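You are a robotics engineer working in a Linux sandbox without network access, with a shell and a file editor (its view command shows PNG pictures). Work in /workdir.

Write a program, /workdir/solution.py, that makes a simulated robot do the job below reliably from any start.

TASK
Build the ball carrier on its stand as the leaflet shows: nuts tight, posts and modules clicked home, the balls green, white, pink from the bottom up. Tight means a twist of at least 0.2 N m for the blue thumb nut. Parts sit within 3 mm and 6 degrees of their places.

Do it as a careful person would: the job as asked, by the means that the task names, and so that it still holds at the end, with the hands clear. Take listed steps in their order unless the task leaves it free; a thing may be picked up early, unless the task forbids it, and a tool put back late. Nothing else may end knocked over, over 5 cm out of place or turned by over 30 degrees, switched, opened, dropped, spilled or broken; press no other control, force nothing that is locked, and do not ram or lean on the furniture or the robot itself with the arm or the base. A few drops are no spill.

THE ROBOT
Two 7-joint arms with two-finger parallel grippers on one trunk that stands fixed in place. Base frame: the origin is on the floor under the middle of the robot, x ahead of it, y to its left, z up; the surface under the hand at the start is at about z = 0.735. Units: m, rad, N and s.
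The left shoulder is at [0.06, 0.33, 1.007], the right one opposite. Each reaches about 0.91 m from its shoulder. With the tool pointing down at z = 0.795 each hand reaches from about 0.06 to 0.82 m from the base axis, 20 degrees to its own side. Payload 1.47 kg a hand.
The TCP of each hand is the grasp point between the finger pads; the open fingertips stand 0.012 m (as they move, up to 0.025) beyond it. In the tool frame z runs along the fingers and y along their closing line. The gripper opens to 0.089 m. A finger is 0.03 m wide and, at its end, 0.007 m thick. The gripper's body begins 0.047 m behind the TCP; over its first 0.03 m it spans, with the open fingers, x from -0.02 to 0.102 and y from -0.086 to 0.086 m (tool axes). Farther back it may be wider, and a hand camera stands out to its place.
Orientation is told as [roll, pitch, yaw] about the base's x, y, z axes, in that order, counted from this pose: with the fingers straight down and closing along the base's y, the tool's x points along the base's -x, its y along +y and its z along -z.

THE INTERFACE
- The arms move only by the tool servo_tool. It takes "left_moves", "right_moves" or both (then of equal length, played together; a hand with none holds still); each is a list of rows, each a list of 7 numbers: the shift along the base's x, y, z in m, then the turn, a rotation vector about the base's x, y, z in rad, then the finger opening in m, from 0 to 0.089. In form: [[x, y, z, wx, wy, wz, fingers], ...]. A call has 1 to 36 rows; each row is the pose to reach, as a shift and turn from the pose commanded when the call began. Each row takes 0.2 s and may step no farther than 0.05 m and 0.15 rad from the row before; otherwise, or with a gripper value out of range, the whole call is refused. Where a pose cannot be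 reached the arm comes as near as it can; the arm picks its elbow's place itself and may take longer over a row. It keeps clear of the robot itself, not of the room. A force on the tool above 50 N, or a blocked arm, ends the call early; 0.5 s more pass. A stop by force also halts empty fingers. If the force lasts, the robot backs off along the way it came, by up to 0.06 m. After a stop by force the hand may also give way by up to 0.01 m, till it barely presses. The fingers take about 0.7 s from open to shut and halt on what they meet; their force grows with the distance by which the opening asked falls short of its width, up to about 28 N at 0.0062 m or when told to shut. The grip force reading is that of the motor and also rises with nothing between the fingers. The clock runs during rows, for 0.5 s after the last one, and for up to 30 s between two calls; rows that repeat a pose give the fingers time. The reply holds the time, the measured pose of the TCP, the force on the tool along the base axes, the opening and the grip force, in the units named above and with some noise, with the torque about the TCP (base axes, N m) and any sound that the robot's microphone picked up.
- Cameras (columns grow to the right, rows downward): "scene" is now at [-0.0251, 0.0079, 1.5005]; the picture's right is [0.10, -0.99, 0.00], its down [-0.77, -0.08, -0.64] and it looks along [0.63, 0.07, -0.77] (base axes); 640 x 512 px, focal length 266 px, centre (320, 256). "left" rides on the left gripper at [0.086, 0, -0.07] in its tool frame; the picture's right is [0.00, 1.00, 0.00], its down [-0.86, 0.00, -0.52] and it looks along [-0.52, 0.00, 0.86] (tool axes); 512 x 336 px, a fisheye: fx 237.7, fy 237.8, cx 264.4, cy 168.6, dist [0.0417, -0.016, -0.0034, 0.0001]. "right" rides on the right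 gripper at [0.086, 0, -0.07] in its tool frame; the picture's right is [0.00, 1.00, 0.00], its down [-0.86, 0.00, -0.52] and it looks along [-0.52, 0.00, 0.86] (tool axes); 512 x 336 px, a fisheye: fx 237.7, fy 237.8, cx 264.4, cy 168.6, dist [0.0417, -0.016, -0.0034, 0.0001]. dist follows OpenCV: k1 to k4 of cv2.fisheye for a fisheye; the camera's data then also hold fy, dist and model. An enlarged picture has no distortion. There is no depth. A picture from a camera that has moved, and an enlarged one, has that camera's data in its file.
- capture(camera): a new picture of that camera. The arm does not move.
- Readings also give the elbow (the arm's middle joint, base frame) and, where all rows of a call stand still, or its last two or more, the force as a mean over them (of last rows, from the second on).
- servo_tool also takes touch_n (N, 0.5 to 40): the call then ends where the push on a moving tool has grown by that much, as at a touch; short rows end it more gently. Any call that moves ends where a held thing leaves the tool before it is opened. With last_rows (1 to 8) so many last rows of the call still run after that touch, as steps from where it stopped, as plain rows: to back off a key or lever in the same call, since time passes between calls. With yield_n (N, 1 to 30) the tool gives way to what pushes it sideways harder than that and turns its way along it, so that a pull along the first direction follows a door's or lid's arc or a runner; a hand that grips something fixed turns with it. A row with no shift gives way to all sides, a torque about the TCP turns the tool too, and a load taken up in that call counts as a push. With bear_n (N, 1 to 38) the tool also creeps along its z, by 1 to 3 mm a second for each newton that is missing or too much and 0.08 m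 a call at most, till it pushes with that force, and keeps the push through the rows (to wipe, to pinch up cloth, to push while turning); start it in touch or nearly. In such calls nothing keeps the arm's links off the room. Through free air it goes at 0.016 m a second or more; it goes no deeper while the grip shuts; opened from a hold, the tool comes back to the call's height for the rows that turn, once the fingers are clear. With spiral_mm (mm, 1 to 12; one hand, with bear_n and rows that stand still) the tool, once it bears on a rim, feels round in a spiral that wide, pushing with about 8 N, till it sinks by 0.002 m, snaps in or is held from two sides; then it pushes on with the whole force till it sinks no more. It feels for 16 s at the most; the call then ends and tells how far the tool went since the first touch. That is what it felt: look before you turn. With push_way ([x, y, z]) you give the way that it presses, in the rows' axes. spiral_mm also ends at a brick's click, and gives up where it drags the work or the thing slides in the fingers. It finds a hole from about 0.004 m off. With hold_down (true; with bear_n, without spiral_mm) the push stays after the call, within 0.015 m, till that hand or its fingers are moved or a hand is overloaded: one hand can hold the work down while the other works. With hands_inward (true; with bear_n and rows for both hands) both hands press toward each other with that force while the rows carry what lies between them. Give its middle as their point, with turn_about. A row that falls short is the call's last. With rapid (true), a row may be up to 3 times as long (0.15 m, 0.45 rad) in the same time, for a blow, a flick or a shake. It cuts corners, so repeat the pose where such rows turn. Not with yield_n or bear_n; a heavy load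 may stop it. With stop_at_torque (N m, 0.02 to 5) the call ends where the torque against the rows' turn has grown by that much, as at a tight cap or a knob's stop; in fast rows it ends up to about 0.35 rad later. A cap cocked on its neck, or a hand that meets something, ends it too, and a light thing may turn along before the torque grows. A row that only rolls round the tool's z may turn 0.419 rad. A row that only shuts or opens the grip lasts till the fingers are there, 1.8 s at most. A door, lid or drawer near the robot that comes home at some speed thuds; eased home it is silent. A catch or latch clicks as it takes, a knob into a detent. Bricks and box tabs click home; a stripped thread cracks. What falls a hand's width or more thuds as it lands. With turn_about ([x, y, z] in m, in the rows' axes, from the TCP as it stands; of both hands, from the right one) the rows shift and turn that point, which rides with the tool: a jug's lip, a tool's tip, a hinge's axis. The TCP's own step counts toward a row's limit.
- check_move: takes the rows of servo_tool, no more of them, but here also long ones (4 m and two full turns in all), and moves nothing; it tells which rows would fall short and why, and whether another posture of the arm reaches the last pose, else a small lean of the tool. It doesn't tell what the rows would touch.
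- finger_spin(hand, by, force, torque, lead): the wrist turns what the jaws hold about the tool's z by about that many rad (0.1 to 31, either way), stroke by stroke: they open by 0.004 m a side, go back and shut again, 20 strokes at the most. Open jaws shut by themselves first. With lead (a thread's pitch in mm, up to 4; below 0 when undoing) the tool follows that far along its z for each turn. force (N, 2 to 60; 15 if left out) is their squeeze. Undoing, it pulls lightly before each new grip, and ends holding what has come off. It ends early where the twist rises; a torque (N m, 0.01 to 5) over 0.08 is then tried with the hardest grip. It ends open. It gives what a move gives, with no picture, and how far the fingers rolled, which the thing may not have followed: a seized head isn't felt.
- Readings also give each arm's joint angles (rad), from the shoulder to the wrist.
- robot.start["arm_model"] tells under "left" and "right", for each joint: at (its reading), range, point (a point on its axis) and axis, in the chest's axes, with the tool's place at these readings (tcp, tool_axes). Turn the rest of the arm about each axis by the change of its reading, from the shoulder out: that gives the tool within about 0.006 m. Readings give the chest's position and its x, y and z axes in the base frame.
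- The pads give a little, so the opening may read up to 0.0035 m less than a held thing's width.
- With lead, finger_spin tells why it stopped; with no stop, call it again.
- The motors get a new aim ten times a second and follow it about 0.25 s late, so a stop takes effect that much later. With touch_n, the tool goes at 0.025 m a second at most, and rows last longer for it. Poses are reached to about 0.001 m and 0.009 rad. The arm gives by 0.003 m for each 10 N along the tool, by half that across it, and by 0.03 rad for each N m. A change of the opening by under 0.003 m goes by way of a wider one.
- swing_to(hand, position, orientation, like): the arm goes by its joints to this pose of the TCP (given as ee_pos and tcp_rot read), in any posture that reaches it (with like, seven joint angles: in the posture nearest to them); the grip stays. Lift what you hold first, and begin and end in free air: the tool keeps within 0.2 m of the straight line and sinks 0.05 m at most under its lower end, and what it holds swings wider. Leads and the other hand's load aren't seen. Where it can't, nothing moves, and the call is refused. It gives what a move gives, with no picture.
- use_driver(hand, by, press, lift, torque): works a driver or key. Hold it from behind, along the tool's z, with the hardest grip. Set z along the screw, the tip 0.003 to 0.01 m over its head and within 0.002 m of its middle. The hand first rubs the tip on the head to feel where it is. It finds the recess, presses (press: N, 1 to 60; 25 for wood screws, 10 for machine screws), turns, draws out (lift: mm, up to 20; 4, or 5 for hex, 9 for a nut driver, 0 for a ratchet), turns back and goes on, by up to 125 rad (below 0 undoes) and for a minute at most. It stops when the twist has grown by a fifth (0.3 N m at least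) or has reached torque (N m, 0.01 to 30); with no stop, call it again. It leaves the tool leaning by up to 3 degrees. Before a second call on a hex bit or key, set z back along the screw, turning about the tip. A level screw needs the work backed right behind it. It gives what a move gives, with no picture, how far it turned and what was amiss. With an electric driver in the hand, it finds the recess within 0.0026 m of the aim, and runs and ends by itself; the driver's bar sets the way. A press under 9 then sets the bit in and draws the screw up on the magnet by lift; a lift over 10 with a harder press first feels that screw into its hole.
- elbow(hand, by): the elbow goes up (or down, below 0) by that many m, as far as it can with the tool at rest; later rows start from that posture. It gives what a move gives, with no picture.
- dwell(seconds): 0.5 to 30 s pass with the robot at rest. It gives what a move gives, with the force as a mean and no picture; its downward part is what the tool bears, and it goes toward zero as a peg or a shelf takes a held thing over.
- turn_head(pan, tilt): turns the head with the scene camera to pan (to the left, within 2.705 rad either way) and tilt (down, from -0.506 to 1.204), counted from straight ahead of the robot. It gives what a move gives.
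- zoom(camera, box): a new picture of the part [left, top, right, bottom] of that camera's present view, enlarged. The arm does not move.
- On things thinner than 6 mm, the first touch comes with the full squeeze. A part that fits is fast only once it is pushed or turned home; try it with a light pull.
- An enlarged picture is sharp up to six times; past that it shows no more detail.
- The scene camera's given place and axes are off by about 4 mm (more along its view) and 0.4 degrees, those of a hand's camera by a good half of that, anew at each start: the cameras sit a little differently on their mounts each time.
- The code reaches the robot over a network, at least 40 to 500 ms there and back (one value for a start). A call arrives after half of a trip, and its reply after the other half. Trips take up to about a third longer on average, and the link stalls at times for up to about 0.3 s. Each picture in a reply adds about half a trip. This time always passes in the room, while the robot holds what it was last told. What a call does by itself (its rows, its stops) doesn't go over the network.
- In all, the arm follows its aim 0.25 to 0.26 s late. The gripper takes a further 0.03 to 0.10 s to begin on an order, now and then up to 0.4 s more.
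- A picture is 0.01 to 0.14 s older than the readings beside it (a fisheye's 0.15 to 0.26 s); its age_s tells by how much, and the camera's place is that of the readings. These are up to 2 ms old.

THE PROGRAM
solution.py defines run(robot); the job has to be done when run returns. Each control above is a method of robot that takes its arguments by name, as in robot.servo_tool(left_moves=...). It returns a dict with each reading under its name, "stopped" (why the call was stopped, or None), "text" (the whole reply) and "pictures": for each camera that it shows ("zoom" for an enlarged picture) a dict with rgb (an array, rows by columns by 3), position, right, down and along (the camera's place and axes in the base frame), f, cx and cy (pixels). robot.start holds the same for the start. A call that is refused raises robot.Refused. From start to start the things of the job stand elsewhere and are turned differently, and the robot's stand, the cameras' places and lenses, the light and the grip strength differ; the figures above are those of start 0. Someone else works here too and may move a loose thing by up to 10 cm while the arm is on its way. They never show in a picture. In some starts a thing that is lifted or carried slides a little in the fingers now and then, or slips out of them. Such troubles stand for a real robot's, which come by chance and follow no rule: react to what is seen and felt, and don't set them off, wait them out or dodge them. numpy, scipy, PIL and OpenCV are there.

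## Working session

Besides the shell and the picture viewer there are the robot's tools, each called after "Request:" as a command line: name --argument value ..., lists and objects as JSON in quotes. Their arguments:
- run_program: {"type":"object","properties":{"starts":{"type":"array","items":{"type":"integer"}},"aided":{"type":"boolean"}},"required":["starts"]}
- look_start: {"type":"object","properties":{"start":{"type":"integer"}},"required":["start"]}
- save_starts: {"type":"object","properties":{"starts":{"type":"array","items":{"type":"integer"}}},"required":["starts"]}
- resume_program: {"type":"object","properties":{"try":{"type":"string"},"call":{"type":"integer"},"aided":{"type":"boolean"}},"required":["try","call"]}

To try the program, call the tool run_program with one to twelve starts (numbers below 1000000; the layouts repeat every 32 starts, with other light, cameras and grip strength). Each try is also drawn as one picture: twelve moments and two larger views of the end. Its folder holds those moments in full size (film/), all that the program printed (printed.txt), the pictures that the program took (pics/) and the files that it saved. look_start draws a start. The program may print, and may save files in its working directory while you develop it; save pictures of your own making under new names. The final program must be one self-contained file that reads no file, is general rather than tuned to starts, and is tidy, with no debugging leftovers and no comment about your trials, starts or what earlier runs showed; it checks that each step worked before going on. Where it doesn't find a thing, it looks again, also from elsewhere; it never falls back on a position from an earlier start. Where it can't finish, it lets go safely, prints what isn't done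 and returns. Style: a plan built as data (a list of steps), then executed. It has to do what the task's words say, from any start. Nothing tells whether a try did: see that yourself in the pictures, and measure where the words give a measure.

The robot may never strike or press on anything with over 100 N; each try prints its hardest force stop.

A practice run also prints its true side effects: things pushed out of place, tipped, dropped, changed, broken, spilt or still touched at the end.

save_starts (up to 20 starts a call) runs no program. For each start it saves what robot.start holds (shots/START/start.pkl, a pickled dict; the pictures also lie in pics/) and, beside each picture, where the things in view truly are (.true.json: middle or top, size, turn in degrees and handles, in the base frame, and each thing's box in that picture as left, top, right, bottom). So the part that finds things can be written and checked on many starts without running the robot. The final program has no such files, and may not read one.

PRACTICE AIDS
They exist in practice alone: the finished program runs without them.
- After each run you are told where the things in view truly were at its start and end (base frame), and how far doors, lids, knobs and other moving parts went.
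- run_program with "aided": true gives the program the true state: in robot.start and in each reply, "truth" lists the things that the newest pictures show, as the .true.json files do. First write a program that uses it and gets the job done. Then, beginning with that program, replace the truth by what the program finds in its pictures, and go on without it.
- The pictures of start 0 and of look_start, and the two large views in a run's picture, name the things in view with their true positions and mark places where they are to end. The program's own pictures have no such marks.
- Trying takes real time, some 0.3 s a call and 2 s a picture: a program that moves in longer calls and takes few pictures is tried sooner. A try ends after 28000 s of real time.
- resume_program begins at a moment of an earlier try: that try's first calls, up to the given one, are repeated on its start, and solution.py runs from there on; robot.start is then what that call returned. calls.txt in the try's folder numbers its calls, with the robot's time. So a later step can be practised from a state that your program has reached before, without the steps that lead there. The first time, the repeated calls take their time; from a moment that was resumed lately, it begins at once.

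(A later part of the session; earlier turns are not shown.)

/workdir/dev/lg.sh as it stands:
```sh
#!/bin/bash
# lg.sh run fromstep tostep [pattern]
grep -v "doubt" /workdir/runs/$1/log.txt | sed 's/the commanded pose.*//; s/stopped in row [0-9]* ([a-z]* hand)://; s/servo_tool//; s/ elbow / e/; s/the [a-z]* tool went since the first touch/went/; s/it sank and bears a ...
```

```bash
cd /workdir && dev/lg.sh 023_start34 6 7 | sed 's/np.float64//g' | head -70
```

```text
270 t999 === STEP 6 headlamp real 1010
274 t1004 MOVE headlamp right 20 3.86 [740.0 -321.7 -0.0 y-173.2] to None (0, 0, 0, 20, (7.04), (12.0))
277 t1011 inspect headlamp 0.87 [742.2 -322.8 -0.0 y7.7] [740.0 -321.7 -0.0 y-173.2]
277 t1011 TROUBLE the headlamp lies otherwise than was planned for
283 t1019 MOVE headlamp right 0 0.40 [742.2 -322.8 -0.0 y7.7] to [456.3 -98.3 -0.0 y0.0] (1, 90, 0, 0, (0.0), (10.0))
286 t1028 inspect headlamp 0.88 [741.5 -323.7 -0.0 y8.0] [742.2 -322.8 -0.0 y7.7]
289 t1034 closed 29.90 29.90 (26.40) (0.33 1.03 -0.38) e(1.61 3.00 -0.10)
292 t1043 review [455.0 -99.7 30.0 y0.0 t-0.2,-0.1] kept 0.79 [454.5 -99.6 29.9 y-0.4 t-0.3,-0.1] slid 0.81 [454.6 -99.7 29.2 y-0.6 t-3.2,-0.6] 29.90
294 t1046 above [457.1 -98.7 14.2 y0.0 t-0.0,-0.0] [456.3 -98.3 -0.0 y0.0]
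295 t1050    >   TOUCH
295 t1050 lowered -0.10 [457.0 -98.5 -0.1 y0.0 t-0.0,-0.0] (-0.20 -0.50 -0.50) (0.01 -0.02 -0.01)
301 t1060 MOVE headlamp left 0 0.03 [456.3 -98.3 -0.0 y0.0] to None (0, 0, 0, 0, (0.0), (12.0))
304 t1068 inspect headlamp 0.88 [456.2 -97.7 -0.0 y0.6] [456.3 -98.3 -0.0 y0.0]
307 t1074 closed 29.90 29.70 (26.20) (-0.81 0.36 0.51) e(6.09 4.52 2.82)
310 t1088 review [570.9 224.2 75.2 y-89.8 t-0.1,0.1] kept 0.62 [570.7 224.2 75.2 y-89.8 t-0.1,0.1] slid 0.62 [569.8 222.7 73.9 y-90.0 t-0.6,-2.2] 29.90
311 t1088 sight deck 0.67 [572.2 105.9 46.0 y-90.0] [572.3 109.7 46.0 y-89.6]
313 t1091 above [572.5 221.4 65.9 y-89.8 t-0.1,0.1] [572.3 221.9 56.0 y-90.0]
314 t1093    >   TOUCH
314 t1093 lowered 6.07 [572.6 222.8 62.1 y-89.8 t-0.1,0.1] (-0.60 0.10 0.80) (0.00 0.00 -0.01)
315 t1094    >   TOUCH
315 t1094 lowered 6.07 [573.0 222.6 62.1 y-89.8 t-0.1,0.1] (-0.20 -0.60 0.30) (0.03 0.01 0.01)
318 t1096 review [573.0 221.3 76.0 y-89.8 t-0.1,0.1] kept 0.70 [572.9 221.7 76.0 y-89.7 t-0.2,0.1] slid 0.59 [571.2 220.7 75.2 y-89.0 t-0.4,-0.9] 29.90
319 t1096 sight deck 0.62 [571.4 106.4 46.0 y-90.4] [572.2 105.9 46.0 y-90.0]
321 t1100 above [572.9 222.4 67.6 y-90.2 t-0.2,0.1] [572.3 222.3 56.0 y-90.4]
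322 t1102    >   TOUCH
322 t1102 lowered 5.94 [572.5 222.0 62.0 y-90.2 t-0.2,0.1] (0.90 -0.40 0.90) (0.01 0.01 -0.02)
323 t1119    >  went: [0.0016, -0.0013, -0.0001]
323 t1119 pressed [574.0 220.7 61.8 y-91.5 t-0.0,-0.1] (-0.50 -0.80 1.50)
326 t1121 review [573.2 223.6 75.5 y-89.4 t0.1,-0.1] kept 0.57 [573.0 223.3 75.5 y-89.2 t0.0,-0.1] slid 0.62 [572.2 222.4 74.8 y-88.9 t-0.3,-1.9] 29.90
327 t1121 sight deck 0.67 [571.1 106.1 46.0 y-90.3] [571.4 106.4 46.0 y-90.4]
329 t1124 above [571.7 226.1 64.6 y-89.2] [571.6 223.3 56.0 y-90.3]
330 t1126    >   TOUCH
330 t1126 lowered 5.95 [572.5 224.7 61.9 y-89.2] (-0.30 0.00 0.50) (0.00 -0.01 -0.04)
333 t1129 review [572.8 224.5 76.7 y-89.2] kept 0.54 [572.3 224.4 76.7 y-89.2] slid 0.66 [571.5 223.8 76.1 y-88.5 t0.1,-1.3] 29.90
334 t1129 sight deck 0.69 [571.1 106.3 46.0 y-90.3] [571.1 106.1 46.0 y-90.3]
336 t1132 above [571.3 223.0 66.2 y-89.2] [571.7 221.1 56.0 y-90.3]
337 t1134    >   TOUCH
337 t1134 lowered 6.00 [571.9 223.1 62.0 y-89.2] (1.10 -0.40 -0.20) (0.02 0.02 0.01)
338 t1147    >  went: [-0.0007, 0.0041, -0.0059] / heard: snap /  SANK
338 t1147 pressed [571.3 227.0 56.0 y-89.2 t-0.3,-0.1] (0.30 0.10 -0.90)
338 t1147 seated [571.3 227.0 56.0 y-89.2 t-0.3,-0.1] [571.7 222.3 56.0 y-90.3]
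341 t1150 verify 0.94 [571.5 226.5 55.6 y-89.8 t-0.6,-0.2] [571.7 222.3 56.0 y-90.3]
349 t1168 examine headlamp (571.69 226.33 805.99) 3 0.78 [571.6 226.0 55.7 y-90.4 t-2.3,0.0] exam004
349 t1168 TROUBLE the headlamp is not at its place
363 t1212 examine headlamp (621.02 246.18 750.00) 3 0.79 [571.2 226.7 55.9 y-89.5 t1.1,0.6] exam005
370 t1240 examine headlamp (571.38 230.52 806.02) 3 0.76 [571.7 226.4 55.7 y-89.0 t0.2,-0.3] exam006
370 t1240 found headlamp [571.7 226.4 55.7 y-89.0 t0.2,-0.3] True
370 t1240 MOVE headlamp left 0 0.00 [571.7 226.4 55.7 y-89.0 t0.2,-0.3] to None (0, 0, 0, 0, (0.0), (12.0))
372 t1255 inspect headlamp 0.94 [571.5 226.2 55.4 y-89.6 t-0.4,-0.3] [571.7 226.4 55.7 y-89.0 t0.2,-0.3]
375 t1260 closed 30.10 29.70 (25.30) (0.15 0.55 0.22) e(4.61 10.31 0.14)
377 t1262 review [571.9 220.9 76.8 y-90.0 t-1.0,-0.0] kept 0.58 [571.6 222.2 76.7 y-89.8 t-1.1,-0.0] slid 0.70 [570.7 221.6 75.3 y-89.8 t3.6,-0.6] 30.10
378 t1262 sight deck 0.37 [559.4 92.2 46.0 y-92.6] [571.1 106.3 46.0 y-90.3]
380 t1265 review [571.4 182.4 91.2 y-90.1 t-0.2,0.3] kept 0.58 [571.1 182.9 91.2 y-90.5 t-0.2,0.3] slid 0.73 [570.2 183.3 90.0 y-88.3 t8.6,-1.6] 30.10
381 t1265 sight deck 0.07 [572.4 109.4 46.0 y-90.4] [571.1 106.3 46.0 y-90.3]
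383 t1268 review [527.8 203.9 90.9 y-90.2 t-0.2,-0.1] kept 0.49 [527.2 203.9 90.9 y-90.1 t-0.2,-0.1] slid 0.66 [526.6 204.1 89.6 y-90.4 t8.0,-0.7] 30.10
384 t1268 sight deck 0.06 [571.1 108.4 46.0 y-90.1] [571.1 106.3 46.0 y-90.3]
386 t1272 review [615.3 205.2 90.8 y-90.7 t0.3,0.1] kept 0.53 [614.4 204.7 90.7 y-90.6 t0.3,0.0] slid 0.68 [614.8 205.0 89.7 y-89.8 t8.1,-0.6] 30.40
387 t1272 sight deck 0.05 [573.4 106.5 46.0 y-88.5] [571.1 106.3 46.0 y-90.3]
387 t1272 TROUBLE the deck could not be measured
390 t1278 review [571.6 226.1 85.5 y-89.9 t-1.1,-0.1] kept 0.44 [571.2 226.4 85.5 y-89.7 t-1.1,-0.1] slid 0.66 [571.7 224.9 82.6 y-88.7 t3.1,-0.2] 29.80
392 t1280    >   TOUCH
392 t1280 above [571.0 226.4 83.9 y-89.8 t-0.8,-0.1] [571.5 226.2 55.4 y-89.6 t-0.4,-0.3]
393 t1282    >   TOUCH
393 t1282 lowered 27.75 [570.8 226.1 83.2 y-89.6 t-1.0,-0.2] (-0.70 -0.80 -1.90) (0.10 0.00 0.01)
409 t1316 examine headlamp (644.55 249.12 750.00) 3 0.59 [573.2 225.6 82.3 y-86.5 t-6.0,106.6] exam007
416 t1350 examine headlamp (587.31 230.54 813.01) 3 0.78 [583.1 227.4 62.2 y-86.6 t-0.1,18.5] exam008
416 t1350 found headlamp [583.1 227.4 62.2 y-86.6 t-0.1,18.5] True
416 t1350 MOVE headlamp left -9 1.26 [583.1 227.4 62.2 y-86.6 t-0.1,18.5] to [436.3 81.7 -0.0 y0.0] (1, 270, 0, 10, (0.0), (10.0))
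418 t1371 inspect headlamp 0.98 [582.8 227.5 62.3 y-86.8 t-0.5,17.9] [583.1 227.4 62.2 y-86.6 t-0.1,18.5]
421 t1376 closed 30.00 29.90 (26.40) (-0.31 -0.08 0.39) e(-0.66 1.48 -3.31)
```

View /workdir/runs/023_start34/film.png

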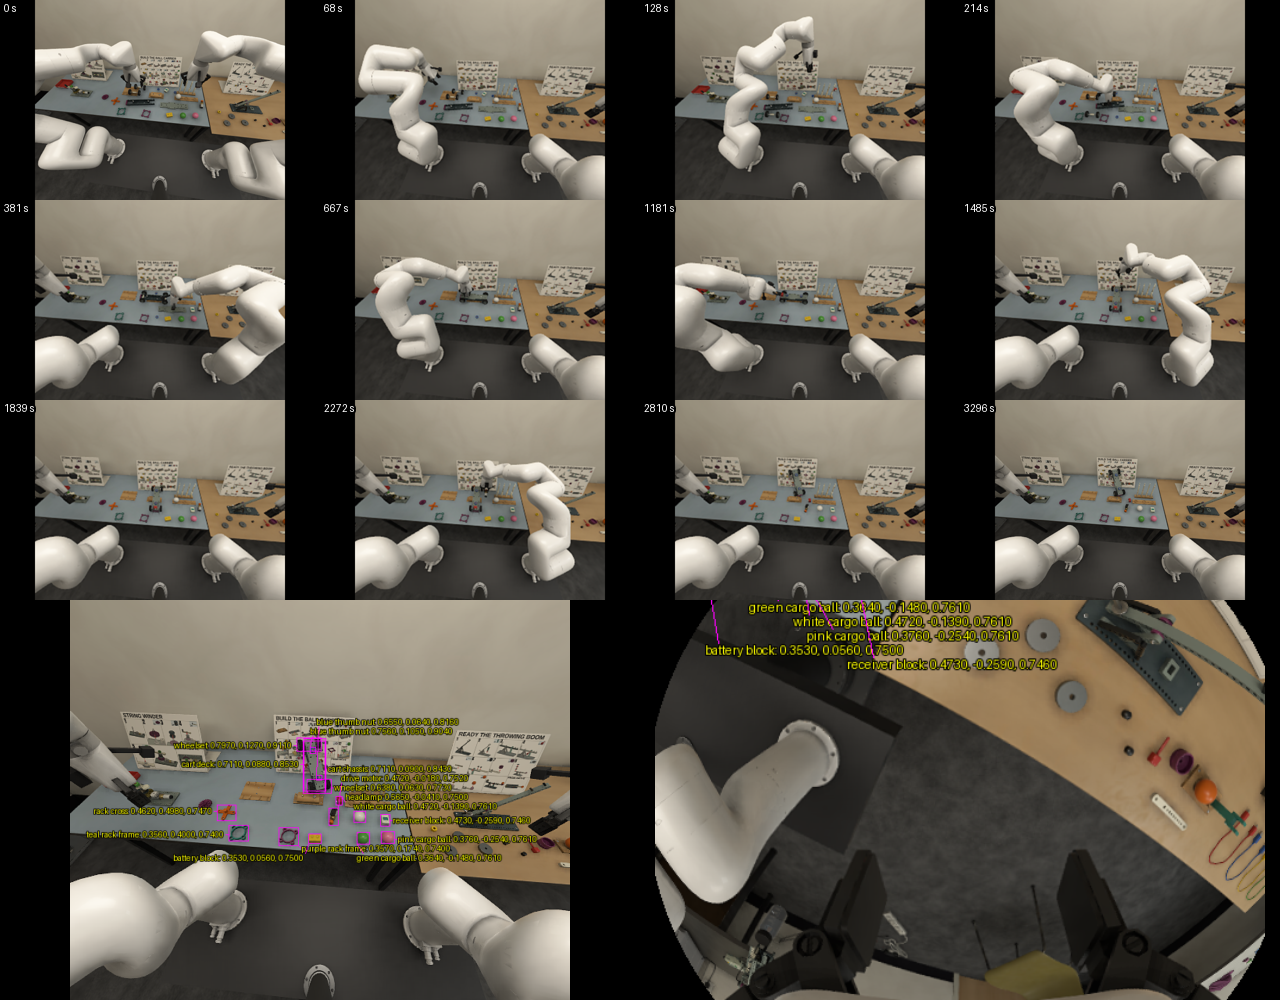

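```bash
cd /workdir && cat src/70_eyes.py; cat dev/pic.py; python dev/pic.py 023_start34 2 1 310 311 319 341
```

```text
# ------------------------------------------------------------------ looking

WORK_AREA = np.array([[0.24, -0.5], [0.92, 0.66]])
FIXTURES = ("post holder", "ball tray", "wheel tray")
SWING_Z = 1.1                                # the tool is above all things, even if it dips
SURE = 0.55                                  # a search's score that leaves no doubt
PROPPED = (1, 1, 6 * MM, 0.04, 0.04, 1)      # the freedom of a thing that may lie on a tray
MEASURED = (2 * MM, 2 * MM, 0.3 * MM, 0.01, 0.01, 0.03)     # the same for one whose pose is known well
CARRYING_STEP = 0.016                        # of a row, with a part in the hand
# The share of its edges that a part shows from close by if it stands upright.
LEAST_SHARE = {"chassis": 0.35, "nut": 0.6, "headlamp": 0.68, "motor": 0.55, "battery": 0.72, "receiver": 0.65}


class Mover:
    """Takes the hands from place to place, one at a time and clear of all that is known."""

    def __init__(self, link, world):
        self.link, self.world = link, world
        self.arms = [Arm(link, side) for side in ("left", "right")]

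    def travel(self, arm, goal):
        """Take an empty hand somewhere, with the other one out of the way."""
        for other in self.arms:
            if other is not arm:
                self.park(other)
        if arm.parked or arm.twisted:
            self.swing(arm, raised(arm, goal, SWING_Z))
        arm.parked = False
        self.lead(arm, self.way(arm, arm.aim, goal))

    def way(self, arm, start, goal, load=None):
        path = route(arm, start, goal, arm.roll, max(arm.opening, arm.width), self.world.cloud(), load)
        if path is None:
            raise Trouble("no clear way for the hand")
        return resampled([start] + path, CARRYING_STEP if load else 0.035)

    def lead(self, arm, way):
        stop = arm.follow(way, still=1)
        if stop and (stop != "out of reach" or length(arm.tool[:3, 3] - way[-1][:3, 3]) > 0.01):
            raise Trouble(stop)

    def swing(self, arm, goal):
        """Take an empty hand up above all things, and there into a fresh posture."""
        if arm.aim[2, 3] < SWING_Z - 0.01:
            top = raised(arm, arm.aim, SWING_Z)
            path = route(arm, arm.aim, top, arm.roll, arm.width, self.world.cloud())
            arm.follow(resampled([arm.aim] + (path or [backed(arm.aim, LOOK_BACK), top]), 0.035))
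        return arm.tool[2, 3] > SWING_Z - 0.02 and arm.swing(goal)

    def park(self, arm):
        """Take an arm out of the way and out of the head's view."""
        goal = pose([0.27, arm.sign * 0.54, SWING_Z], rotation=tool_axes(arm.sign * 2.6))
        if not arm.parked and not self.swing(arm, goal):
            self.lead(arm, self.way(arm, arm.aim, goal))
        arm.parked = True

    def vantage(self, arms, point, distance, yaws=np.arange(0, 360, 30), unlike=None):
        """A hand and its pose for a look at the point; the yaws count from the arm's bearing.

        The look is steep; or, given earlier views, slanting, open and from another side than they.
        """
        ray, cloud = np.array([-0.375, 0, 0.927]), around(self.world.cloud(), point)
        options = []
        for farther, lean, yaw, arm in product((1, 1.3), (0, 20, -20, 40, -40), yaws, arms):
            axes = tool_axes(arm.bearing(point) + np.radians(yaw)) @ turn([0, np.radians(lean), 0])
            tool = pose(point - axes @ (CAMERA[:3, 3] + farther * distance * ray), rotation=axes)
            options.append(((lean / 25) ** 2 + 10 * (farther - 1) + strain(arm, [tool]) + 0.3 * arm.parked, arm, tool))
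        eyes = np.array([apply(tool, CAMERA[:3, 3]) for _, _, tool in options])
        sights = unit(eyes - point)
        costs = np.array([cost for cost, _, _ in options]) + 10 * np.abs((1 if unlike is None else 0.9) - sights[:, 2])
        if unlike is not None:
            costs += 6 * sum((shape.struck(frame, point + 0.015 * sights, sights) >= 0 for shape, frame in self.world.others()), 0)
            costs += sum(8 * np.maximum(0, 1 - length(sights - unit(view.eye - point)) / 0.7) for view in unlike)
        for index in np.argsort(costs):
            _, arm, tool = options[index]
            if costs[index] < np.inf and clearance(arm, tool, OPEN, cloud) > MARGIN and tool[2, 3] > CRUISE_Z:
                return arm, tool
        return None, None


class Lookout:
    """Keeps the world up to date by the head's camera and the hands'."""

    def __init__(self, link, world, mover):
        self.link, self.world, self.mover = link, world, mover
        self.mount = np.eye(4)
        self.lens = self.view = self.before = None

    def overview(self):
        """The whole work area from the head, with the arms out of the way."""
        for arm in self.mover.arms:
            self.mover.park(arm)
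        if self.lens is None:
            self.link.call("turn_head", pan=0.08, tilt=0.9)
            self.lens = self.link.call("capture", camera="scene")["pictures"]["scene"]
        corners = View(self.lens).project(np.array([[x, y, TABLE_Z] for x, y in product(*WORK_AREA.T)]))
        (left, top), (right, bottom) = corners.min(0).astype(int), corners.max(0).astype(int)
        width = int(0.56 * (right - left))
        top = (top + bottom) // 2 - int(0.45 * width)
        tiles = [self.link.call("zoom", camera="scene", box=[int(x), int(top), int(x + width), int(top + 0.8 * width)])
                 for x in (left, right - width)]
        self.view = View(stitched(*(tile["pictures"]["zoom"] for tile in tiles)), self.mount)
        return self.view

    def peek(self, arms, point, distance, radius, **options):
        """A hand's view of a patch of the bench, or None if no hand gets there."""
        arm, tool = self.mover.vantage(arms, point, distance, **options)
        if arm is None:
            return None
        arm.opening = OPEN
        self.mover.travel(arm, tool)
        return arm.look(point + radius * np.array([[1, 0, 0], [-1, 0, 0], [0, 1, 0], [0, -1, 0]]))

    def spots(self, view, name, centre, half_spans, least=SURE, itself=None, rests=(UPRIGHT,)):
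        """Poses of a thing of that name in a view, at places that no other is known to fill."""
        found = search(view, name, centre, half_spans, self.world.others(itself), rests=rests)
        return [frame for frame, score in found if score > least and self.world.vacant(name, frame, itself)]

    def sweep(self, first):
        """Views by the hands of patches all over the work area, from one point outward."""
        patches = [np.array([x, y, TABLE_Z]) for x in (0.72, 0.42) for y in (-0.27, 0.05, 0.4)]
        for patch in sorted([first * [1, 1, 0] + UP * TABLE_Z, *patches], key=lambda patch: length(patch - first)):
            view = self.peek(self.mover.arms, patch, 0.34, 0.22)
            if view:
                yield view, patch

    def seek(self, name, least=SURE):
        """The pose of a thing that stands upright: looked for from the head, then by the hands."""
        centre, half_spans = WORK_AREA.mean(0), np.ptp(WORK_AREA, axis=0) / 2
        for frame in self.spots(self.view, name, centre, half_spans, least):
            return frame
        hints = self.spots(self.view, name, centre, half_spans, 0.35) + [pose([*centre, TABLE_Z])]
        for view, patch in self.sweep(hints[0][:3, 3]):
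            for frame in self.spots(view, name, patch, (0.22, 0.22)):
                return frame
        raise Trouble(f"the {name} is nowhere to be seen")

    def survey(self):
        """Find the fixtures and all the parts, and set the cameras right. Tells that it is through."""
        world, view = self.world, self.overview()
        world.things.clear()
        world.things.append(Thing("stand", self.seek("stand"), "fixed"))
        for aside in (0.01, 0.8):
            guess = pose(world.one("stand").frame[:3, 3] + [0.145, aside, 0])
            frame = locate(view, "leaflet", guess, 0.09, 0.15)[0]
            world.things.append(Thing("leaflet", locate(view, "leaflet", frame, 0.02, 0.04)[0], "fixed"))
        for name in FIXTURES:
            world.things.append(Thing(name, self.seek(name, least=0.47), "fixed"))
        world.things += [Thing("post", frame) for frame in world.sockets()]
        unseen = [step.part for step in PLAN if step.part != "post"] + ["gear"]
        for name in sorted(unseen, key=lambda name: name == "white ball"):
            for frame in self.spots(view, name, WORK_AREA.mean(0), np.ptp(WORK_AREA, axis=0) / 2)[:1]:
                world.things.append(Thing(name, frame, "fixed" if name == "gear" else "loose"))
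                unseen.remove(name)
        if "deck" in unseen:
            world.things.append(Thing("deck", self.seek("deck")))
            unseen.remove("deck")
        for arm in self.mover.arms[::-1]:
            self.calibrate_hand(arm)
        self.calibrate_head()
        for name in unseen:
            if name != "gear":
                world.things.append(Thing(name, self.seek(name)))
        return True

    def calibrate_hand(self, arm):
        """Measure how a hand's camera sits and tints, by looking at both ends of the deck from two sides."""
        deck = self.world.one("deck")
        for _ in range(3):
            views = [self.peek([arm], apply(deck.frame, [x, 0, 0.01]), 0.19, 0.085, yaws=yaws)
                     for x, yaws in ((-0.06, (90, 60)), (0.06, (90, 60)), (0.06, (270, 240)), (-0.06, (270, 240)))]
            views = [view for view in views if view]
            if len(views) > 2:
                arm.bench, others = np.median([view.bench_colour() for view in views], 0), self.world.others(deck)
                for view in views:
                    view.bench = arm.bench
                start = locate(views[0], "deck", deck.frame, 0.025, 0.05, others)[0]
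                mount, frame, share = calibrate(views, deck.shape, start, others)
                log("calibrated", arm.side, len(views), share, mount[:3, 3] / MM, np.degrees(turn_between(np.eye(4), mount)), frame)
                if share > 0.6:
                    arm.mount = mount
                    return
            self.refresh()
        raise Trouble("a hand's camera could not be set right")

    def calibrate_head(self):
        """Correct the head's camera, and all that it found, by what the hands see of the fixtures."""
        eye, axes = self.view.eye, self.view.frame[:3, :3]
        rows, offsets, measured = [], [], {}
        for thing in map(self.world.one, ("wheel tray", "stand", "post holder")):
            view = self.peek(self.mover.arms, thing.middle, 0.2 if thing.name == "stand" else 0.3, thing.shape.radius + 0.02)
            if view is None:
                continue
            frame, share, guess = max(((*locate(view, thing.name, guess, 0.025, 0.04, self.world.others(thing)), guess)
                                       for guess in both_ways(thing.name, thing.frame)), key=lambda tried: tried[1])
            log("fixture", thing.name, share, frame, thing.frame)
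            if share > 0.4:
                thing.frame, measured[thing] = guess, frame
                for end in (thing.shape.low, thing.shape.high):
                    seen, true = apply(thing.frame, end), apply(frame, end)
                    for normal in np.linalg.svd([seen - eye])[2][1:]:
                        rows.append(np.hstack([normal @ axes, np.cross(seen - eye, normal) @ axes]))
                        offsets.append((true - seen) @ normal)
        if self.world.one("stand") not in measured:
            raise Trouble("the stand could not be measured")
        step = robust_step(np.array(rows), np.array(offsets), 0.1, 0.03, [4 * MM] * 3 + [0.007] * 3, np.zeros(6))
        change = self.view.frame @ pose(step[:3], rotation=turn(step[3:])) @ inverse(self.view.frame)
        self.mount = self.mount @ pose(step[:3], rotation=turn(step[3:]))
        self.view.remount(self.mount)
        for thing in self.world.things:
            ray = apply(change, thing.middle) - self.view.eye
            shift = self.view.eye + ray * (thing.middle[2] - self.view.eye[2]) / ray[2] - thing.middle
            thing.frame = measured.get(thing, moved(thing.frame, shift, UP * yaw_of(change)))
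        for post, frame in zip(self.world.named("post"), self.world.sockets()):
            post.frame = frame

    def refresh(self):
        """Check from the head that the loose parts lie where they were; look for those that are lost."""
        view = self.overview()
        for thing in self.world.things:
            if thing.state == "loose" and thing.name != "post" and not thing.astray or thing.name == "gear":
                if locate(view, thing.name, thing.frame, 5 * MM, 0.04, self.world.others(thing))[1] < 0.45:
                    for frame in self.spots(view, thing.name, thing.middle, (0.16, 0.16), SURE, thing)[:1]:
                        if length(apply(frame, thing.shape.middle) - thing.middle) > 0.012:
                            log("moved", thing.name, thing.frame, frame)
                            thing.frame, thing.examined = frame, False
        for thing in self.world.things:
            if thing.state == "lost":
                self.find(thing)
        self.before = view

    def find(self, thing):
        """Look for a part that has fallen or was moved, till it has been measured from close by."""
        tried = []
        for point in self.leads(thing):
            if all(length(point - other) > 0.035 for other in tried):
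                tried.append(point)
                frame = self.examine(thing, point)
                if frame is not None and length(apply(frame, thing.shape.middle) - point) > 0.035:
                    frame = self.examine(thing, apply(frame, thing.shape.middle), frame)
                if frame is not None:
                    thing.frame, thing.state, thing.examined = frame, "loose", True
                    log("found", thing.name, thing.frame, thing.astray)
                    return
        raise Trouble(f"the {thing.name} is nowhere to be seen")

    def leads(self, thing):
        """Points near which a lost part may lie, the likeliest first."""
        cloud, last = self.world.cloud(), thing.middle
        for ray in changes(self.view, self.before or self.view, thing.shape, WORK_AREA):
            for height in (0.015, 0.07, 0.15, 0.24):
                point = self.view.eye + ray * (TABLE_Z + height - self.view.eye[2]) / ray[2]
                if height < 0.02 or length(cloud - point).min() < 0.03:
                    yield point
        for frame in self.spots(self.view, thing.name, WORK_AREA.mean(0), np.ptp(WORK_AREA, axis=0) / 2, 0.45, thing)[:2]:
            yield apply(frame, thing.shape.middle)
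        below = near(cloud[cloud[:, 2] < last[2]], last, 0.02)
        yield np.array([*last[:2], below[:, 2].max(initial=TABLE_Z) + 0.015])
        for view, patch in self.sweep(last):
            for frame in self.spots(view, thing.name, patch, (0.22, 0.22), 0.4, thing, RESTS.get(thing.name, [UPRIGHT])[:4])[:2]:
                yield apply(frame, thing.shape.middle)

    def examine(self, thing, point, guess=None):
        """The pose of a part that lies near a point in any way, from three sides; or None."""
        name, shape, views = thing.name, thing.shape, []
        span = shape.radius + 0.05
        for _ in range(3):
            view = self.peek(self.mover.arms, point, 0.16 + 0.7 * shape.radius, span, unlike=views)
            views += [view] if view else []
        cloud = self.world.cloud(thing)

        def possible(frame):
            height = lowest(shape, frame)
            return (height > -4 * MM and min(height, shape.gap(frame, cloud, 0.01)) < 7 * MM
                    and self.world.vacant(name, frame, thing))

        guesses = [thing.frame if guess is None else guess] + sketches(views, name, point, span)
        frame, share = reconstruct(views, name, guesses, self.world.others(thing), possible)
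        log("examine", name, point / MM, len(views), share, frame, keep(views, name, point, self.world))
        if share < min(0.52, LEAST_SHARE.get(name, 1) + 0.08) or len(views) < 2:
            return None
        frame = straightened(name, facing(views, name, frame))
        for rest in RESTS.get(name, [UPRIGHT]) if lowest(shape, frame) < 3 * MM else ():
            lying = resting(name, rest)
            error = np.cross(frame[:3, :3] @ lying[2, :3], UP)
            if frame[2, :3] @ lying[2, :3] > 0 and length(error) < min(0.1, 4 * MM / shape.radius):
                frame = turned(frame, shape.middle, error)
                frame = fit(views, shape, moved(frame, -UP * lowest(shape, frame)), LYING, self.world.others(thing))[0]
        return frame

    def inspect(self, arm, thing):
        """Measure a loose thing from close by. Tells whether it is there."""
        view = arm.look(apply(thing.frame, thing.shape.hull), 22)
        others = self.world.others(thing)
        if thing.examined:
            frame, share = locate(view, thing.name, thing.frame, 4 * MM, 0, others, MEASURED)
        elif thing.name == "post":
            frame, share = locate(view, "post", thing.frame, 4 * MM, 0, others, (1, 1, MM, 0.02, 0.02, 1e-5))
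        elif thing.shape.radius > 0.1:
            frame, share = locate(view, thing.name, thing.frame, 7 * MM, 0.03, others)
        else:
            found = search(view, thing.name, thing.middle, (thing.shape.radius + 0.02,) * 2, others, 2, False)
            frame, share = found[0] if found else (thing.frame, 0)
            frame = facing([view], thing.name, frame)
            if any(tray.shape.gap(tray.frame, apply(frame, thing.shape.skin), MM) < MM
                   for tray in map(self.world.one, FIXTURES)):
                frame, share = fit([view], thing.shape, frame, PROPPED if thing.name in FOLDS else PROPPED[:3] + (1e-5,) * 3,
                                   others, (4, 3, 2, 1.5, 1.2, 1.2))
        log("inspect", thing.name, share, frame, thing.frame)
        there = share > (0.33 if thing.examined else LEAST_SHARE.get(thing.name, 0.5))
        if there:
            off = yaw_of(frame) - yaw_of(thing.frame)
            same = off - wrap(off, 2 * np.pi / FOLDS[thing.name]) if thing.name in FOLDS else off
            thing.frame = frame if thing.examined else frame @ pose(yaw=-same)
        return there

    def confirm(self, arm, thing, step):
        """Whether a part that a hand has just left is seen at its place on the carrier."""
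        shape, place, others = thing.shape, thing.frame, self.world.others(thing)
        view = arm.look(near(thing.skin, place[:3, 3], 0.085), 22)
        if thing.name in BALLS:
            cap = thing.skin[length(thing.skin - thing.middle - 0.026 * unit(UP + unit(view.eye - thing.middle))) < 0.014]
            colour = np.full(len(cap), shape.solids[0].colour)
            log("verify", view.sample(colour, cap).mean(), place, place)
            if view.sample(colour, cap).mean() > 0.4:
                return True
        else:
            frame, share = fit([view], shape, place, MEASURED, others, (4, 3, 2, 1.2, 1.2))
            log("verify", share, frame, place)
            if share > 0.48 and step.fits(facing([view], thing.name, frame), place):
                return True
        frame = self.examine(thing, thing.middle)
        return frame is not None and step.fits(frame, place)
# pic.py run cols scale call...  -> /tmp/m.png
import sys,glob,cv2,numpy as np
def picmap(run):
    R=f'/workdir/runs/{run}/'; calls=[int(l.split()[0]) for l in open(R+'calls.txt') if l.split()[-1]=='zoom']
    fs=sorted(glob.glob(R+'pics/*zoom.png'),key=lambda f:int(f.split('/')[-1].split('_')[0]))
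    if len(calls)!=len(fs): print('mismatch',len(calls),len(fs))
    return dict(zip(calls,fs))
if __name__=='__main__':
    cols,sc=int(sys.argv[2]),float(sys.argv[3]); ims=[]; run=sys.argv[1]
    for c in sys.argv[4:]:
        if ':' in c: run,c=c.split(':')
        i=cv2.imread(picmap(run)[int(c)]); i=(255*(i/255.)**0.8).astype(np.uint8)
        i=cv2.resize(i,None,fx=sc,fy=sc,interpolation=cv2.INTER_AREA if sc<1 else cv2.INTER_CUBIC); cv2.putText(i,c,(3,14),0,0.5,(0,255,255),1); ims.append(i)
    H=max(i.shape[0] for i in ims); W=max(i.shape[1] for i in ims); M=np.zeros((-(-len(ims)//cols)*H,cols*W,3),np.uint8)
    for k,i in enumerate(ims): M[k//cols*H:k//cols*H+i.shape[0],k%cols*W:k%cols*W+i.shape[1]]=i
    cv2.imwrite('/tmp/m.png',M)
```

```bash
cd /workdir && cat src/30_vision.py; cat dev/devlog.py dev/dl.py
```

```text
# ------------------------------------------------------------------ vision

# Warmth (log red/blue) and greenness of each colour, counted from the bench top's own,
# and the range of its brightness as a multiple of the bench top's.
COLOURS = {
    "yellow": (1.30, 0.42, 0.3, 9), "orange": (1.35, 0.02, 0.3, 9), "red": (1.10, -0.40, 0.2, 9),
    "purple": (0.30, -0.43, 0.1, 0.85), "pink": (0.41, -0.31, 0.55, 9),
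    "green": (0.25, 0.44, 0.2, 9), "teal": (-0.28, 0.28, 0.15, 9), "blue": (-0.60, -0.03, 0.15, 9),
    "wood": (0.70, 0.06, 0.3, 9), "brass": (0.62, 0.13, 0.3, 9), "cream": (0.26, 0.025, 0.55, 9),
    "white": (0.18, 0.0, 0.6, 9), "pale": (0.19, 0.06, 0.5, 9), "grey": (0.12, 0.05, 0.5, 9),
}
GREEN_WEIGHT = 1.5


class View:
    """A picture, with its camera's pose (right, down, along) corrected for the mount's error."""

    def __init__(self, picture, mount=None, bench=None):
        self.picture = picture
        axes = np.column_stack([picture["right"], picture["down"], picture["along"]])
        self.given = squared(pose(picture["position"], rotation=axes))
        self.remount(np.eye(4) if mount is None else mount)
        self.rgb = cv2.GaussianBlur(picture["rgb"].astype(np.float32), (0, 0), 0.7) + 8
        self.bench = self.bench_colour() if bench is None else bench
        self.fields = {}
        self.jaws = []

    def remount(self, mount):
        self.frame = self.given @ mount
        self.eye = self.frame[:3, 3]

    def bench_colour(self):
        """The colour of the bench top, which is the bluish part of a wide picture."""
        pixels = self.rgb[::4, ::4].reshape(-1, 3)
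        pixels = pixels[pixels.mean(1) > 0.55 * np.percentile(pixels.mean(1), 80)]
        blueness = pixels[:, 2] / pixels[:, 0]
        low, high = np.percentile(blueness, [72, 92])
        return np.median(pixels[(blueness >= low) & (blueness <= high)], axis=0)

    def project(self, points):
        """Pixel coordinates of points in the base frame."""
        picture = self.picture
        local = (points - self.eye) @ self.frame[:3, :3]
        scale = 1 / np.maximum(local[..., 2], 1e-6)
        if picture.get("model") == "fisheye":
            off = np.maximum(length(local[..., :2]), 1e-9)
            angle = np.arctan2(off, local[..., 2])
            scale = angle * np.polyval([*picture["dist"][::-1], 1], angle ** 2) / off
        focal = [picture["f"], picture.get("fy", picture["f"])]
        return local[..., :2] * scale[..., None] * focal + [picture["cx"], picture["cy"]]

    def shows(self, points, border=2):
        pixels = self.project(points)
        size = np.array(self.rgb.shape[1::-1])
        return np.all((pixels > border) & (pixels < size - border), axis=-1)

    def covered(self, points, others):
        """Which of the points, all at one height, fall on other things that are not far below them."""
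        mask = np.zeros(self.rgb.shape[:2], np.uint8)
        for shape, frame in others:
            for solid in shape.solids:
                skin = apply(frame, solid_skin(solid, max(solid.half) / 3))
                if not solid.bore and skin[:, 2].max() > points[..., 2].min() - 0.012 and self.shows(skin).any():
                    cv2.fillConvexPoly(mask, cv2.convexHull(self.project(skin).astype(np.int32)), 1)
        return cv2.remap(mask, self.project(points).astype(np.float32), None, cv2.INTER_NEAREST) > 0

    @cached_property
    def bench_top(self):
        """A mask of the bench top, with all that lies on it."""
        _, labels, stats, _ = cv2.connectedComponentsWithStats((self.field("bench", 3) > 0.7).astype(np.uint8))
        large = 1 + np.flatnonzero(stats[1:, cv2.CC_STAT_AREA] > 0.01 * labels.size)
        mask = np.zeros(labels.shape, np.uint8)
        if len(large):
            cv2.fillConvexPoly(mask, cv2.convexHull(cv2.findNonZero(np.isin(labels, large).astype(np.uint8))), 1)
        return cv2.dilate(mask, np.ones((9, 9)))

    def over_bench(self, points):
        return cv2.remap(self.bench_top, self.project(points).astype(np.float32), None, cv2.INTER_NEAREST) > 0

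    def pixel_size(self, point):
        return length(point - self.eye) / self.picture["f"]

    def field(self, colour, blur=0):
        """How much each pixel looks like the colour, from 0 to 1."""
        if (colour, blur) not in self.fields:
            self.fields[colour, blur] = (cv2.GaussianBlur(self.field(colour), (0, 0), blur) if blur
                                         else likeness(self.rgb / self.bench, colour))
        return self.fields[colour, blur]

    def sample(self, colours, points, blur=0):
        """The fields' values at the points, whose first axis goes with the colours."""
        pixels = (self.project(points) - 0.5).astype(np.float32).reshape(len(points), -1, 2)
        values = np.zeros(pixels.shape[:2], np.float32)
        for colour in set(colours):
            rows = colours == colour
            values[rows] = cv2.remap(self.field(colour, blur), pixels[rows], None,
                                     cv2.INTER_LINEAR, borderMode=cv2.BORDER_REPLICATE)
        return values.reshape(points.shape[:-1])


def likeness(relative, colour):
    if colour.startswith("not "):
        return 1 - likeness(relative, colour[4:])
    bright = relative.mean(-1)
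    if colour == "shade":
        return -np.log(bright).astype(np.float32)
    if colour == "chrome":
        grain = np.abs(np.log(bright) - cv2.GaussianBlur(np.log(bright), (0, 0), 3))
        return np.clip(cv2.GaussianBlur(grain, (0, 0), 2) / 0.06, 0, 1).astype(np.float32) * likeness(relative, "not red")
    red, green, blue = np.moveaxis(np.log(relative), -1, 0)
    warm, greenish = red - blue, GREEN_WEIGHT * (green - (red + blue) / 2)
    if colour == "bench":
        return ((np.hypot(warm, greenish) < 0.11) & (bright > 0.5)).astype(np.float32)
    if colour == "dark":
        return (np.clip((0.85 - bright) / 0.55, 0, 1)
                * np.clip((0.55 - np.hypot(warm, greenish)) / 0.2, 0, 1)).astype(np.float32)
    a, b, darkest, brightest = COLOURS[colour]
    b *= GREEN_WEIGHT
    strength = np.hypot(a, b)
    along = (warm * a + greenish * b) / strength
    aside = (warm * b - greenish * a) / (0.3 * np.maximum(along, strength) + 0.03)
    result = np.clip(along / strength, 0, 1) * np.exp(-aside ** 4)
    result *= np.clip((1.45 * strength + 0.15 - along) / 0.1, 0, 1)
    result *= np.clip((bright - darkest) / 0.1, 0, 1) * np.clip((brightest - bright) / 0.2, 0, 1)
    return result.astype(np.float32)


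def outline(view, shape, frame, others=()):
    """Points, outward normals and colours of the edges of a shape that a view should show."""
    cores, tangents, first, second, rounding, colours, marks = shape.edges
    cores = apply(frame, cores)
    tangents, first, second = (v @ frame[:3, :3].T for v in (tangents, first, second))
    rays = unit(cores - view.eye)
    normals = unit(np.cross(tangents, rays))
    normals *= np.sign(dot(normals, np.where(marks[:, None], second, first + second)))[:, None]
    across = rays - tangents * dot(rays, tangents)[:, None]
    normals = unit(normals - across * (rounding / length(cores - view.eye) / np.maximum(dot(across, across), 0.09))[:, None])
    points = cores + rounding[:, None] * normals
    keep = np.where(marks, dot(first, rays) < -0.2, dot(first, rays) * dot(second, rays) < 0)
    keep &= (colours != "shade") | (dot(first, rays) < -0.6) & (view.pixel_size(frame[:3, 3]) < 0.5 * MM)
    keep &= view.shows(points, 5)
    points, normals, rays, colours, marks = (v[keep] for v in (points, normals, rays, colours, marks))
    beside = points + np.where(marks[:, None], -1.5 * rays, 0.8 * normals) * MM
    keep = shape.struck(frame, beside, -rays) < 0
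    behind = shape.struck(frame, beside, rays)
    backdrop = np.where(behind < 0, "", shape.solid_colours[behind])
    keep &= marks | np.where(np.char.startswith(colours, "not "), np.char.add("not ", backdrop) == colours, backdrop != colours)
    for other, other_frame in [*others, *view.jaws]:
        keep[keep] = other.struck(other_frame, (beside - 2 * MM * rays)[keep], -rays[keep]) < 0
    return points[keep], normals[keep], colours[keep]


def edge_offsets(view, points, normals, colours, reach):
    """How far along each normal the colour ends in the picture, and how clearly."""
    step = max(0.7 * view.pixel_size(points.mean(0)), 0.1 * MM)
    count = int(reach / step) + 2
    gap = max(2, int(round(0.35 * MM / step)))
    offsets = np.arange(-count - gap, count + gap + 1) * step
    values = view.sample(colours, points[:, None] + offsets[:, None] * normals[:, None])
    drops = sum(values[:, gap - k:-gap - k] - np.roll(values, -k, 1)[:, gap:-gap]
                for k in range(1, gap + 1)) / gap
    offsets = offsets[gap:-gap]
    best = np.argmax(drops * (1 - 0.4 * (offsets / offsets[-1]) ** 2), axis=1)
    inner = np.clip(best, 1, len(offsets) - 2)
    before, peak, after = (drops[np.arange(len(points)), inner + k] for k in (-1, 0, 1))
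    shift = np.clip((before - after) / np.minimum(2 * (before - 2 * peak + after), -1e-6), -1, 1)
    return offsets[inner] + shift * step, np.clip((peak - 0.06) / 0.12, 0, 1) * (best == inner)


def robust_step(jacobian, offsets, weights, scale, spread_of, away):
    """Least squares that ignores outliers, with each unknown held to its prior by spread_of."""
    prior = np.diag((0.3 * MM / np.asarray(spread_of)) ** 2)
    step = np.zeros(len(prior))
    for widen in (3, 2, 1.4, 1, 1):
        trust = weights * np.clip(1 - ((offsets - jacobian @ step) / (scale * widen)) ** 2, 0, 1) ** 2
        step = np.linalg.solve(jacobian.T @ (trust[:, None] * jacobian) + prior,
                               jacobian.T @ (trust * offsets) - prior @ away)
    return step


LYING = (1, 1, 1e-5, 1e-5, 1e-5, 1)      # how freely a fit may shift and turn a thing


def fit(views, shape, start, freedom=LYING, others=(), reaches=(3, 2, 1.2, 1.2), axes=np.eye(3)):
    """Refine a pose against the views' edges. Gives it with the share of edges that agree.

    freedom holds the spread allowed along and about the given axes.
    """
    frame, away = start, np.zeros(6)
    for reach in reaches:
        rows, offsets, weights, tolerance = [], [], [], 0.5 * MM
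        for view in views:
            points, normals, colours = outline(view, shape, frame, others)
            if len(points):
                found, clear = edge_offsets(view, points, normals, colours, reach * MM)
                rows.append(np.hstack([normals @ axes, np.cross(points - frame[:3, 3], normals) @ axes]))
                offsets.append(found)
                weights.append(clear)
                tolerance = max(tolerance, view.pixel_size(frame[:3, 3]))
        if sum(map(len, rows)) < 12:
            return start, 0.0
        rows, offsets, weights = map(np.concatenate, (rows, offsets, weights))
        step = robust_step(rows, offsets, weights, max(reach * MM / 2, tolerance), freedom, away)
        frame, away = moved(frame, axes @ step[:3], axes @ step[3:]), away + step
    return frame, float(np.mean(weights * (np.abs(offsets - rows @ step) < tolerance)))


def contrast(view, shape, frame, shifts, others, grain):
    """For each shift of a shape, how well its edges part its colours from the rest, from 0 to 1."""
    points, normals, colours = outline(view, shape, frame, others)
    few = np.flatnonzero(colours != "shade")[::len(points) // 160 + 1]
    if len(few) < 12:
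        return np.zeros(len(shifts))
    blur = round(0.6 * grain / view.pixel_size(frame[:3, 3]) * 2) / 2
    points, normals, colours = points[few, None] + shifts, normals[few, None], colours[few]
    drops = view.sample(colours, points - grain * normals, blur) - view.sample(colours, points + grain * normals, blur)
    return np.clip(drops, -0.2, 0.5).mean(0) * 2


def match(view, shape, guess, shift, yaws=(0.0,), others=()):
    """The best pose among level shifts and yaws round a guess."""
    grain = max(shift / 9, 1.3 * view.pixel_size(guess[:3, 3]))
    line = np.arange(-np.ceil(shift / grain), np.ceil(shift / grain) + 1) * grain
    shifts = np.stack(np.meshgrid(line, line, [0.0]), -1).reshape(-1, 3)
    frames = [turned(guess, shape.middle, UP * yaw) for yaw in yaws]
    scores = np.array([contrast(view, shape, frame, shifts, others, grain) for frame in frames])
    row, column = np.unravel_index(scores.argmax(), scores.shape)
    return moved(frames[row], shifts[column]) if scores.max() > 0 else guess


def calibrate(views, shape, start, others=()):
    """The error of a camera's mount, from views of one level thing from several sides."""
    mount, frame, away = np.eye(4), start, np.zeros(9)
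    spread_of = [1, 1, 1] + [5 * MM] * 3 + [0.01] * 3
    own = [fit([view], shape, match(view, shape, start, 9 * MM, np.radians([-2, 0, 2]), others),
               (1, 1, 3 * MM, 1e-5, 1e-5, 1), others)[0] for view in views]
    for stage in range(5):
        rows, offsets, weights = [], [], []
        for view, own_frame in zip(views, own):
            seen_at = own_frame if stage == 0 else frame
            points, normals, colours = outline(view, shape, seen_at, others)
            found, clear = edge_offsets(view, points, normals, colours, 1.2 * MM)
            modelled = apply(frame @ inverse(seen_at), points)
            axes = view.frame[:3, :3]
            rows.append(np.hstack([normals[:, :2], np.cross(points - frame[:3, 3], normals)[:, 2:],
                                   -normals @ axes, -np.cross(points - view.eye, normals) @ axes]))
            offsets.append(found + dot(points - modelled, normals))
            weights.append(clear)
        rows, offsets, weights = map(np.concatenate, (rows, offsets, weights))
        step = robust_step(rows, offsets, weights, (6 if stage == 0 else 0.6) * MM, spread_of, away)
        frame, away = moved(frame, [*step[:2], 0], UP * step[2]), away + step
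        mount = mount @ pose(step[3:6], rotation=turn(step[6:]))
        for view in views:
            view.remount(mount)
    return mount, frame, float(np.mean(weights * (np.abs(offsets - rows @ step) < 0.5 * MM)))
import pickle, time, base64, zlib
def _fmt(v):
    if isinstance(v,np.ndarray) and v.shape==(4,4):
        rv=np.degrees(turn_between(pose(yaw=yaw_of(v)),v))
        return '[%.1f %.1f %.1f y%.1f%s]'%(*(v[:3,3]-[0,0,TABLE_Z])*1e3,np.degrees(yaw_of(v)),' t%.1f,%.1f'%tuple(rv[:2]) if length(rv)>0.05 else '')
    if isinstance(v,np.ndarray): return '('+' '.join('%.2f'%x for x in v.ravel())+')'
    if isinstance(v,float): return '%.2f'%v
    return str(v)
_L={'n':0,'t':0,'f':None,'t0':time.time()}
def log(*a):
    if _L['f'] is None: _L['f']=open('log.txt','w')
    _L['f'].write('%d t%.0f '%(_L['n'],_L['t'])+' '.join(map(_fmt,a))+'\n'); _L['f'].flush()
_call=Link.call
def _logged(self,control,**k):
    _L['n']+=1
    r=_call(self,control,**k)
    _L['t']=r.get('clock',_L['t'])
    keep=[l for l in r['text'].split('\n') if l.strip() and not l.startswith(('left_','right_','chest','head','clock','left joints','right joints'))]
    if keep and control not in ('zoom','capture'): log('   >',control,' / '.join(keep).replace('the force on the tool changed by as much as was asked','TOUCH').split('; the commanded pose')[0][:300], *[l for l in keep if 'ound' in l or 'hear' in l])
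    if control not in ('zoom','capture'):
        if 'g' not in _L: _L['g']=open('arms.txt','w')
        _L['g'].write('%d %s %s\n'%(_L['n'],control,' '.join('%s %s %s q %s e %s w %s'%(h[0],r[h+'_ee_pos'],r[h+'_tcp_rot'],r[h+'_joint angles'],r[h+'_elbow'],r[h+'_gripper_width']) for h in ('left','right') if h+'_moves' in k or k.get('hand')==h))); _L['g'].flush()
    if 'truth' in r: _L['truth']=r['truth']
    return r
Link.call=_logged
def keep(views,name,point,world):
    _L['k']=_L.get('k',0)+1
    pickle.dump(dict(name=name,point=point,world=[(t.name,t.frame,t.state) for t in world.things],views=[dict(picture=v.picture,mount=inverse(v.given)@v.frame,bench=v.bench,tool=v.jaws[0][1]) for v in views]),open('exam%03d.pkl'%_L['k'],'wb'))
    return 'exam%03d'%_L['k']
exec(open('/workdir/dev/rv.py').read())
def drops(run='019'):
    for f in sorted(glob.glob('/workdir/runs/%s_*/drops.pkl'%run)):
        for i,r in enumerate(pickle.load(open(f,'rb'))):
            name=r['name']; key={'green ball':'green','white ball':'white','pink ball':'pink','headlamp':'lamp'}.get(name,name)
            c=sorted([t for t in r['truth'] if key in t['name']],key=lambda t:length(np.array(t['centre'])[:2]-r['at'][:2]))
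            r['true']=c[0] if c else None; r['id']='%s.%d'%(f.split('start')[1][:2],i); yield r
def mkview(s):
    v=View(s['picture'],s['mount'],s['bench'])
    if s['tool'] is not None: v.jaws=[(jaws_shape(89),s['tool']),(PALM,s['tool'])]
    return v
import time
def log(*a): pass
```

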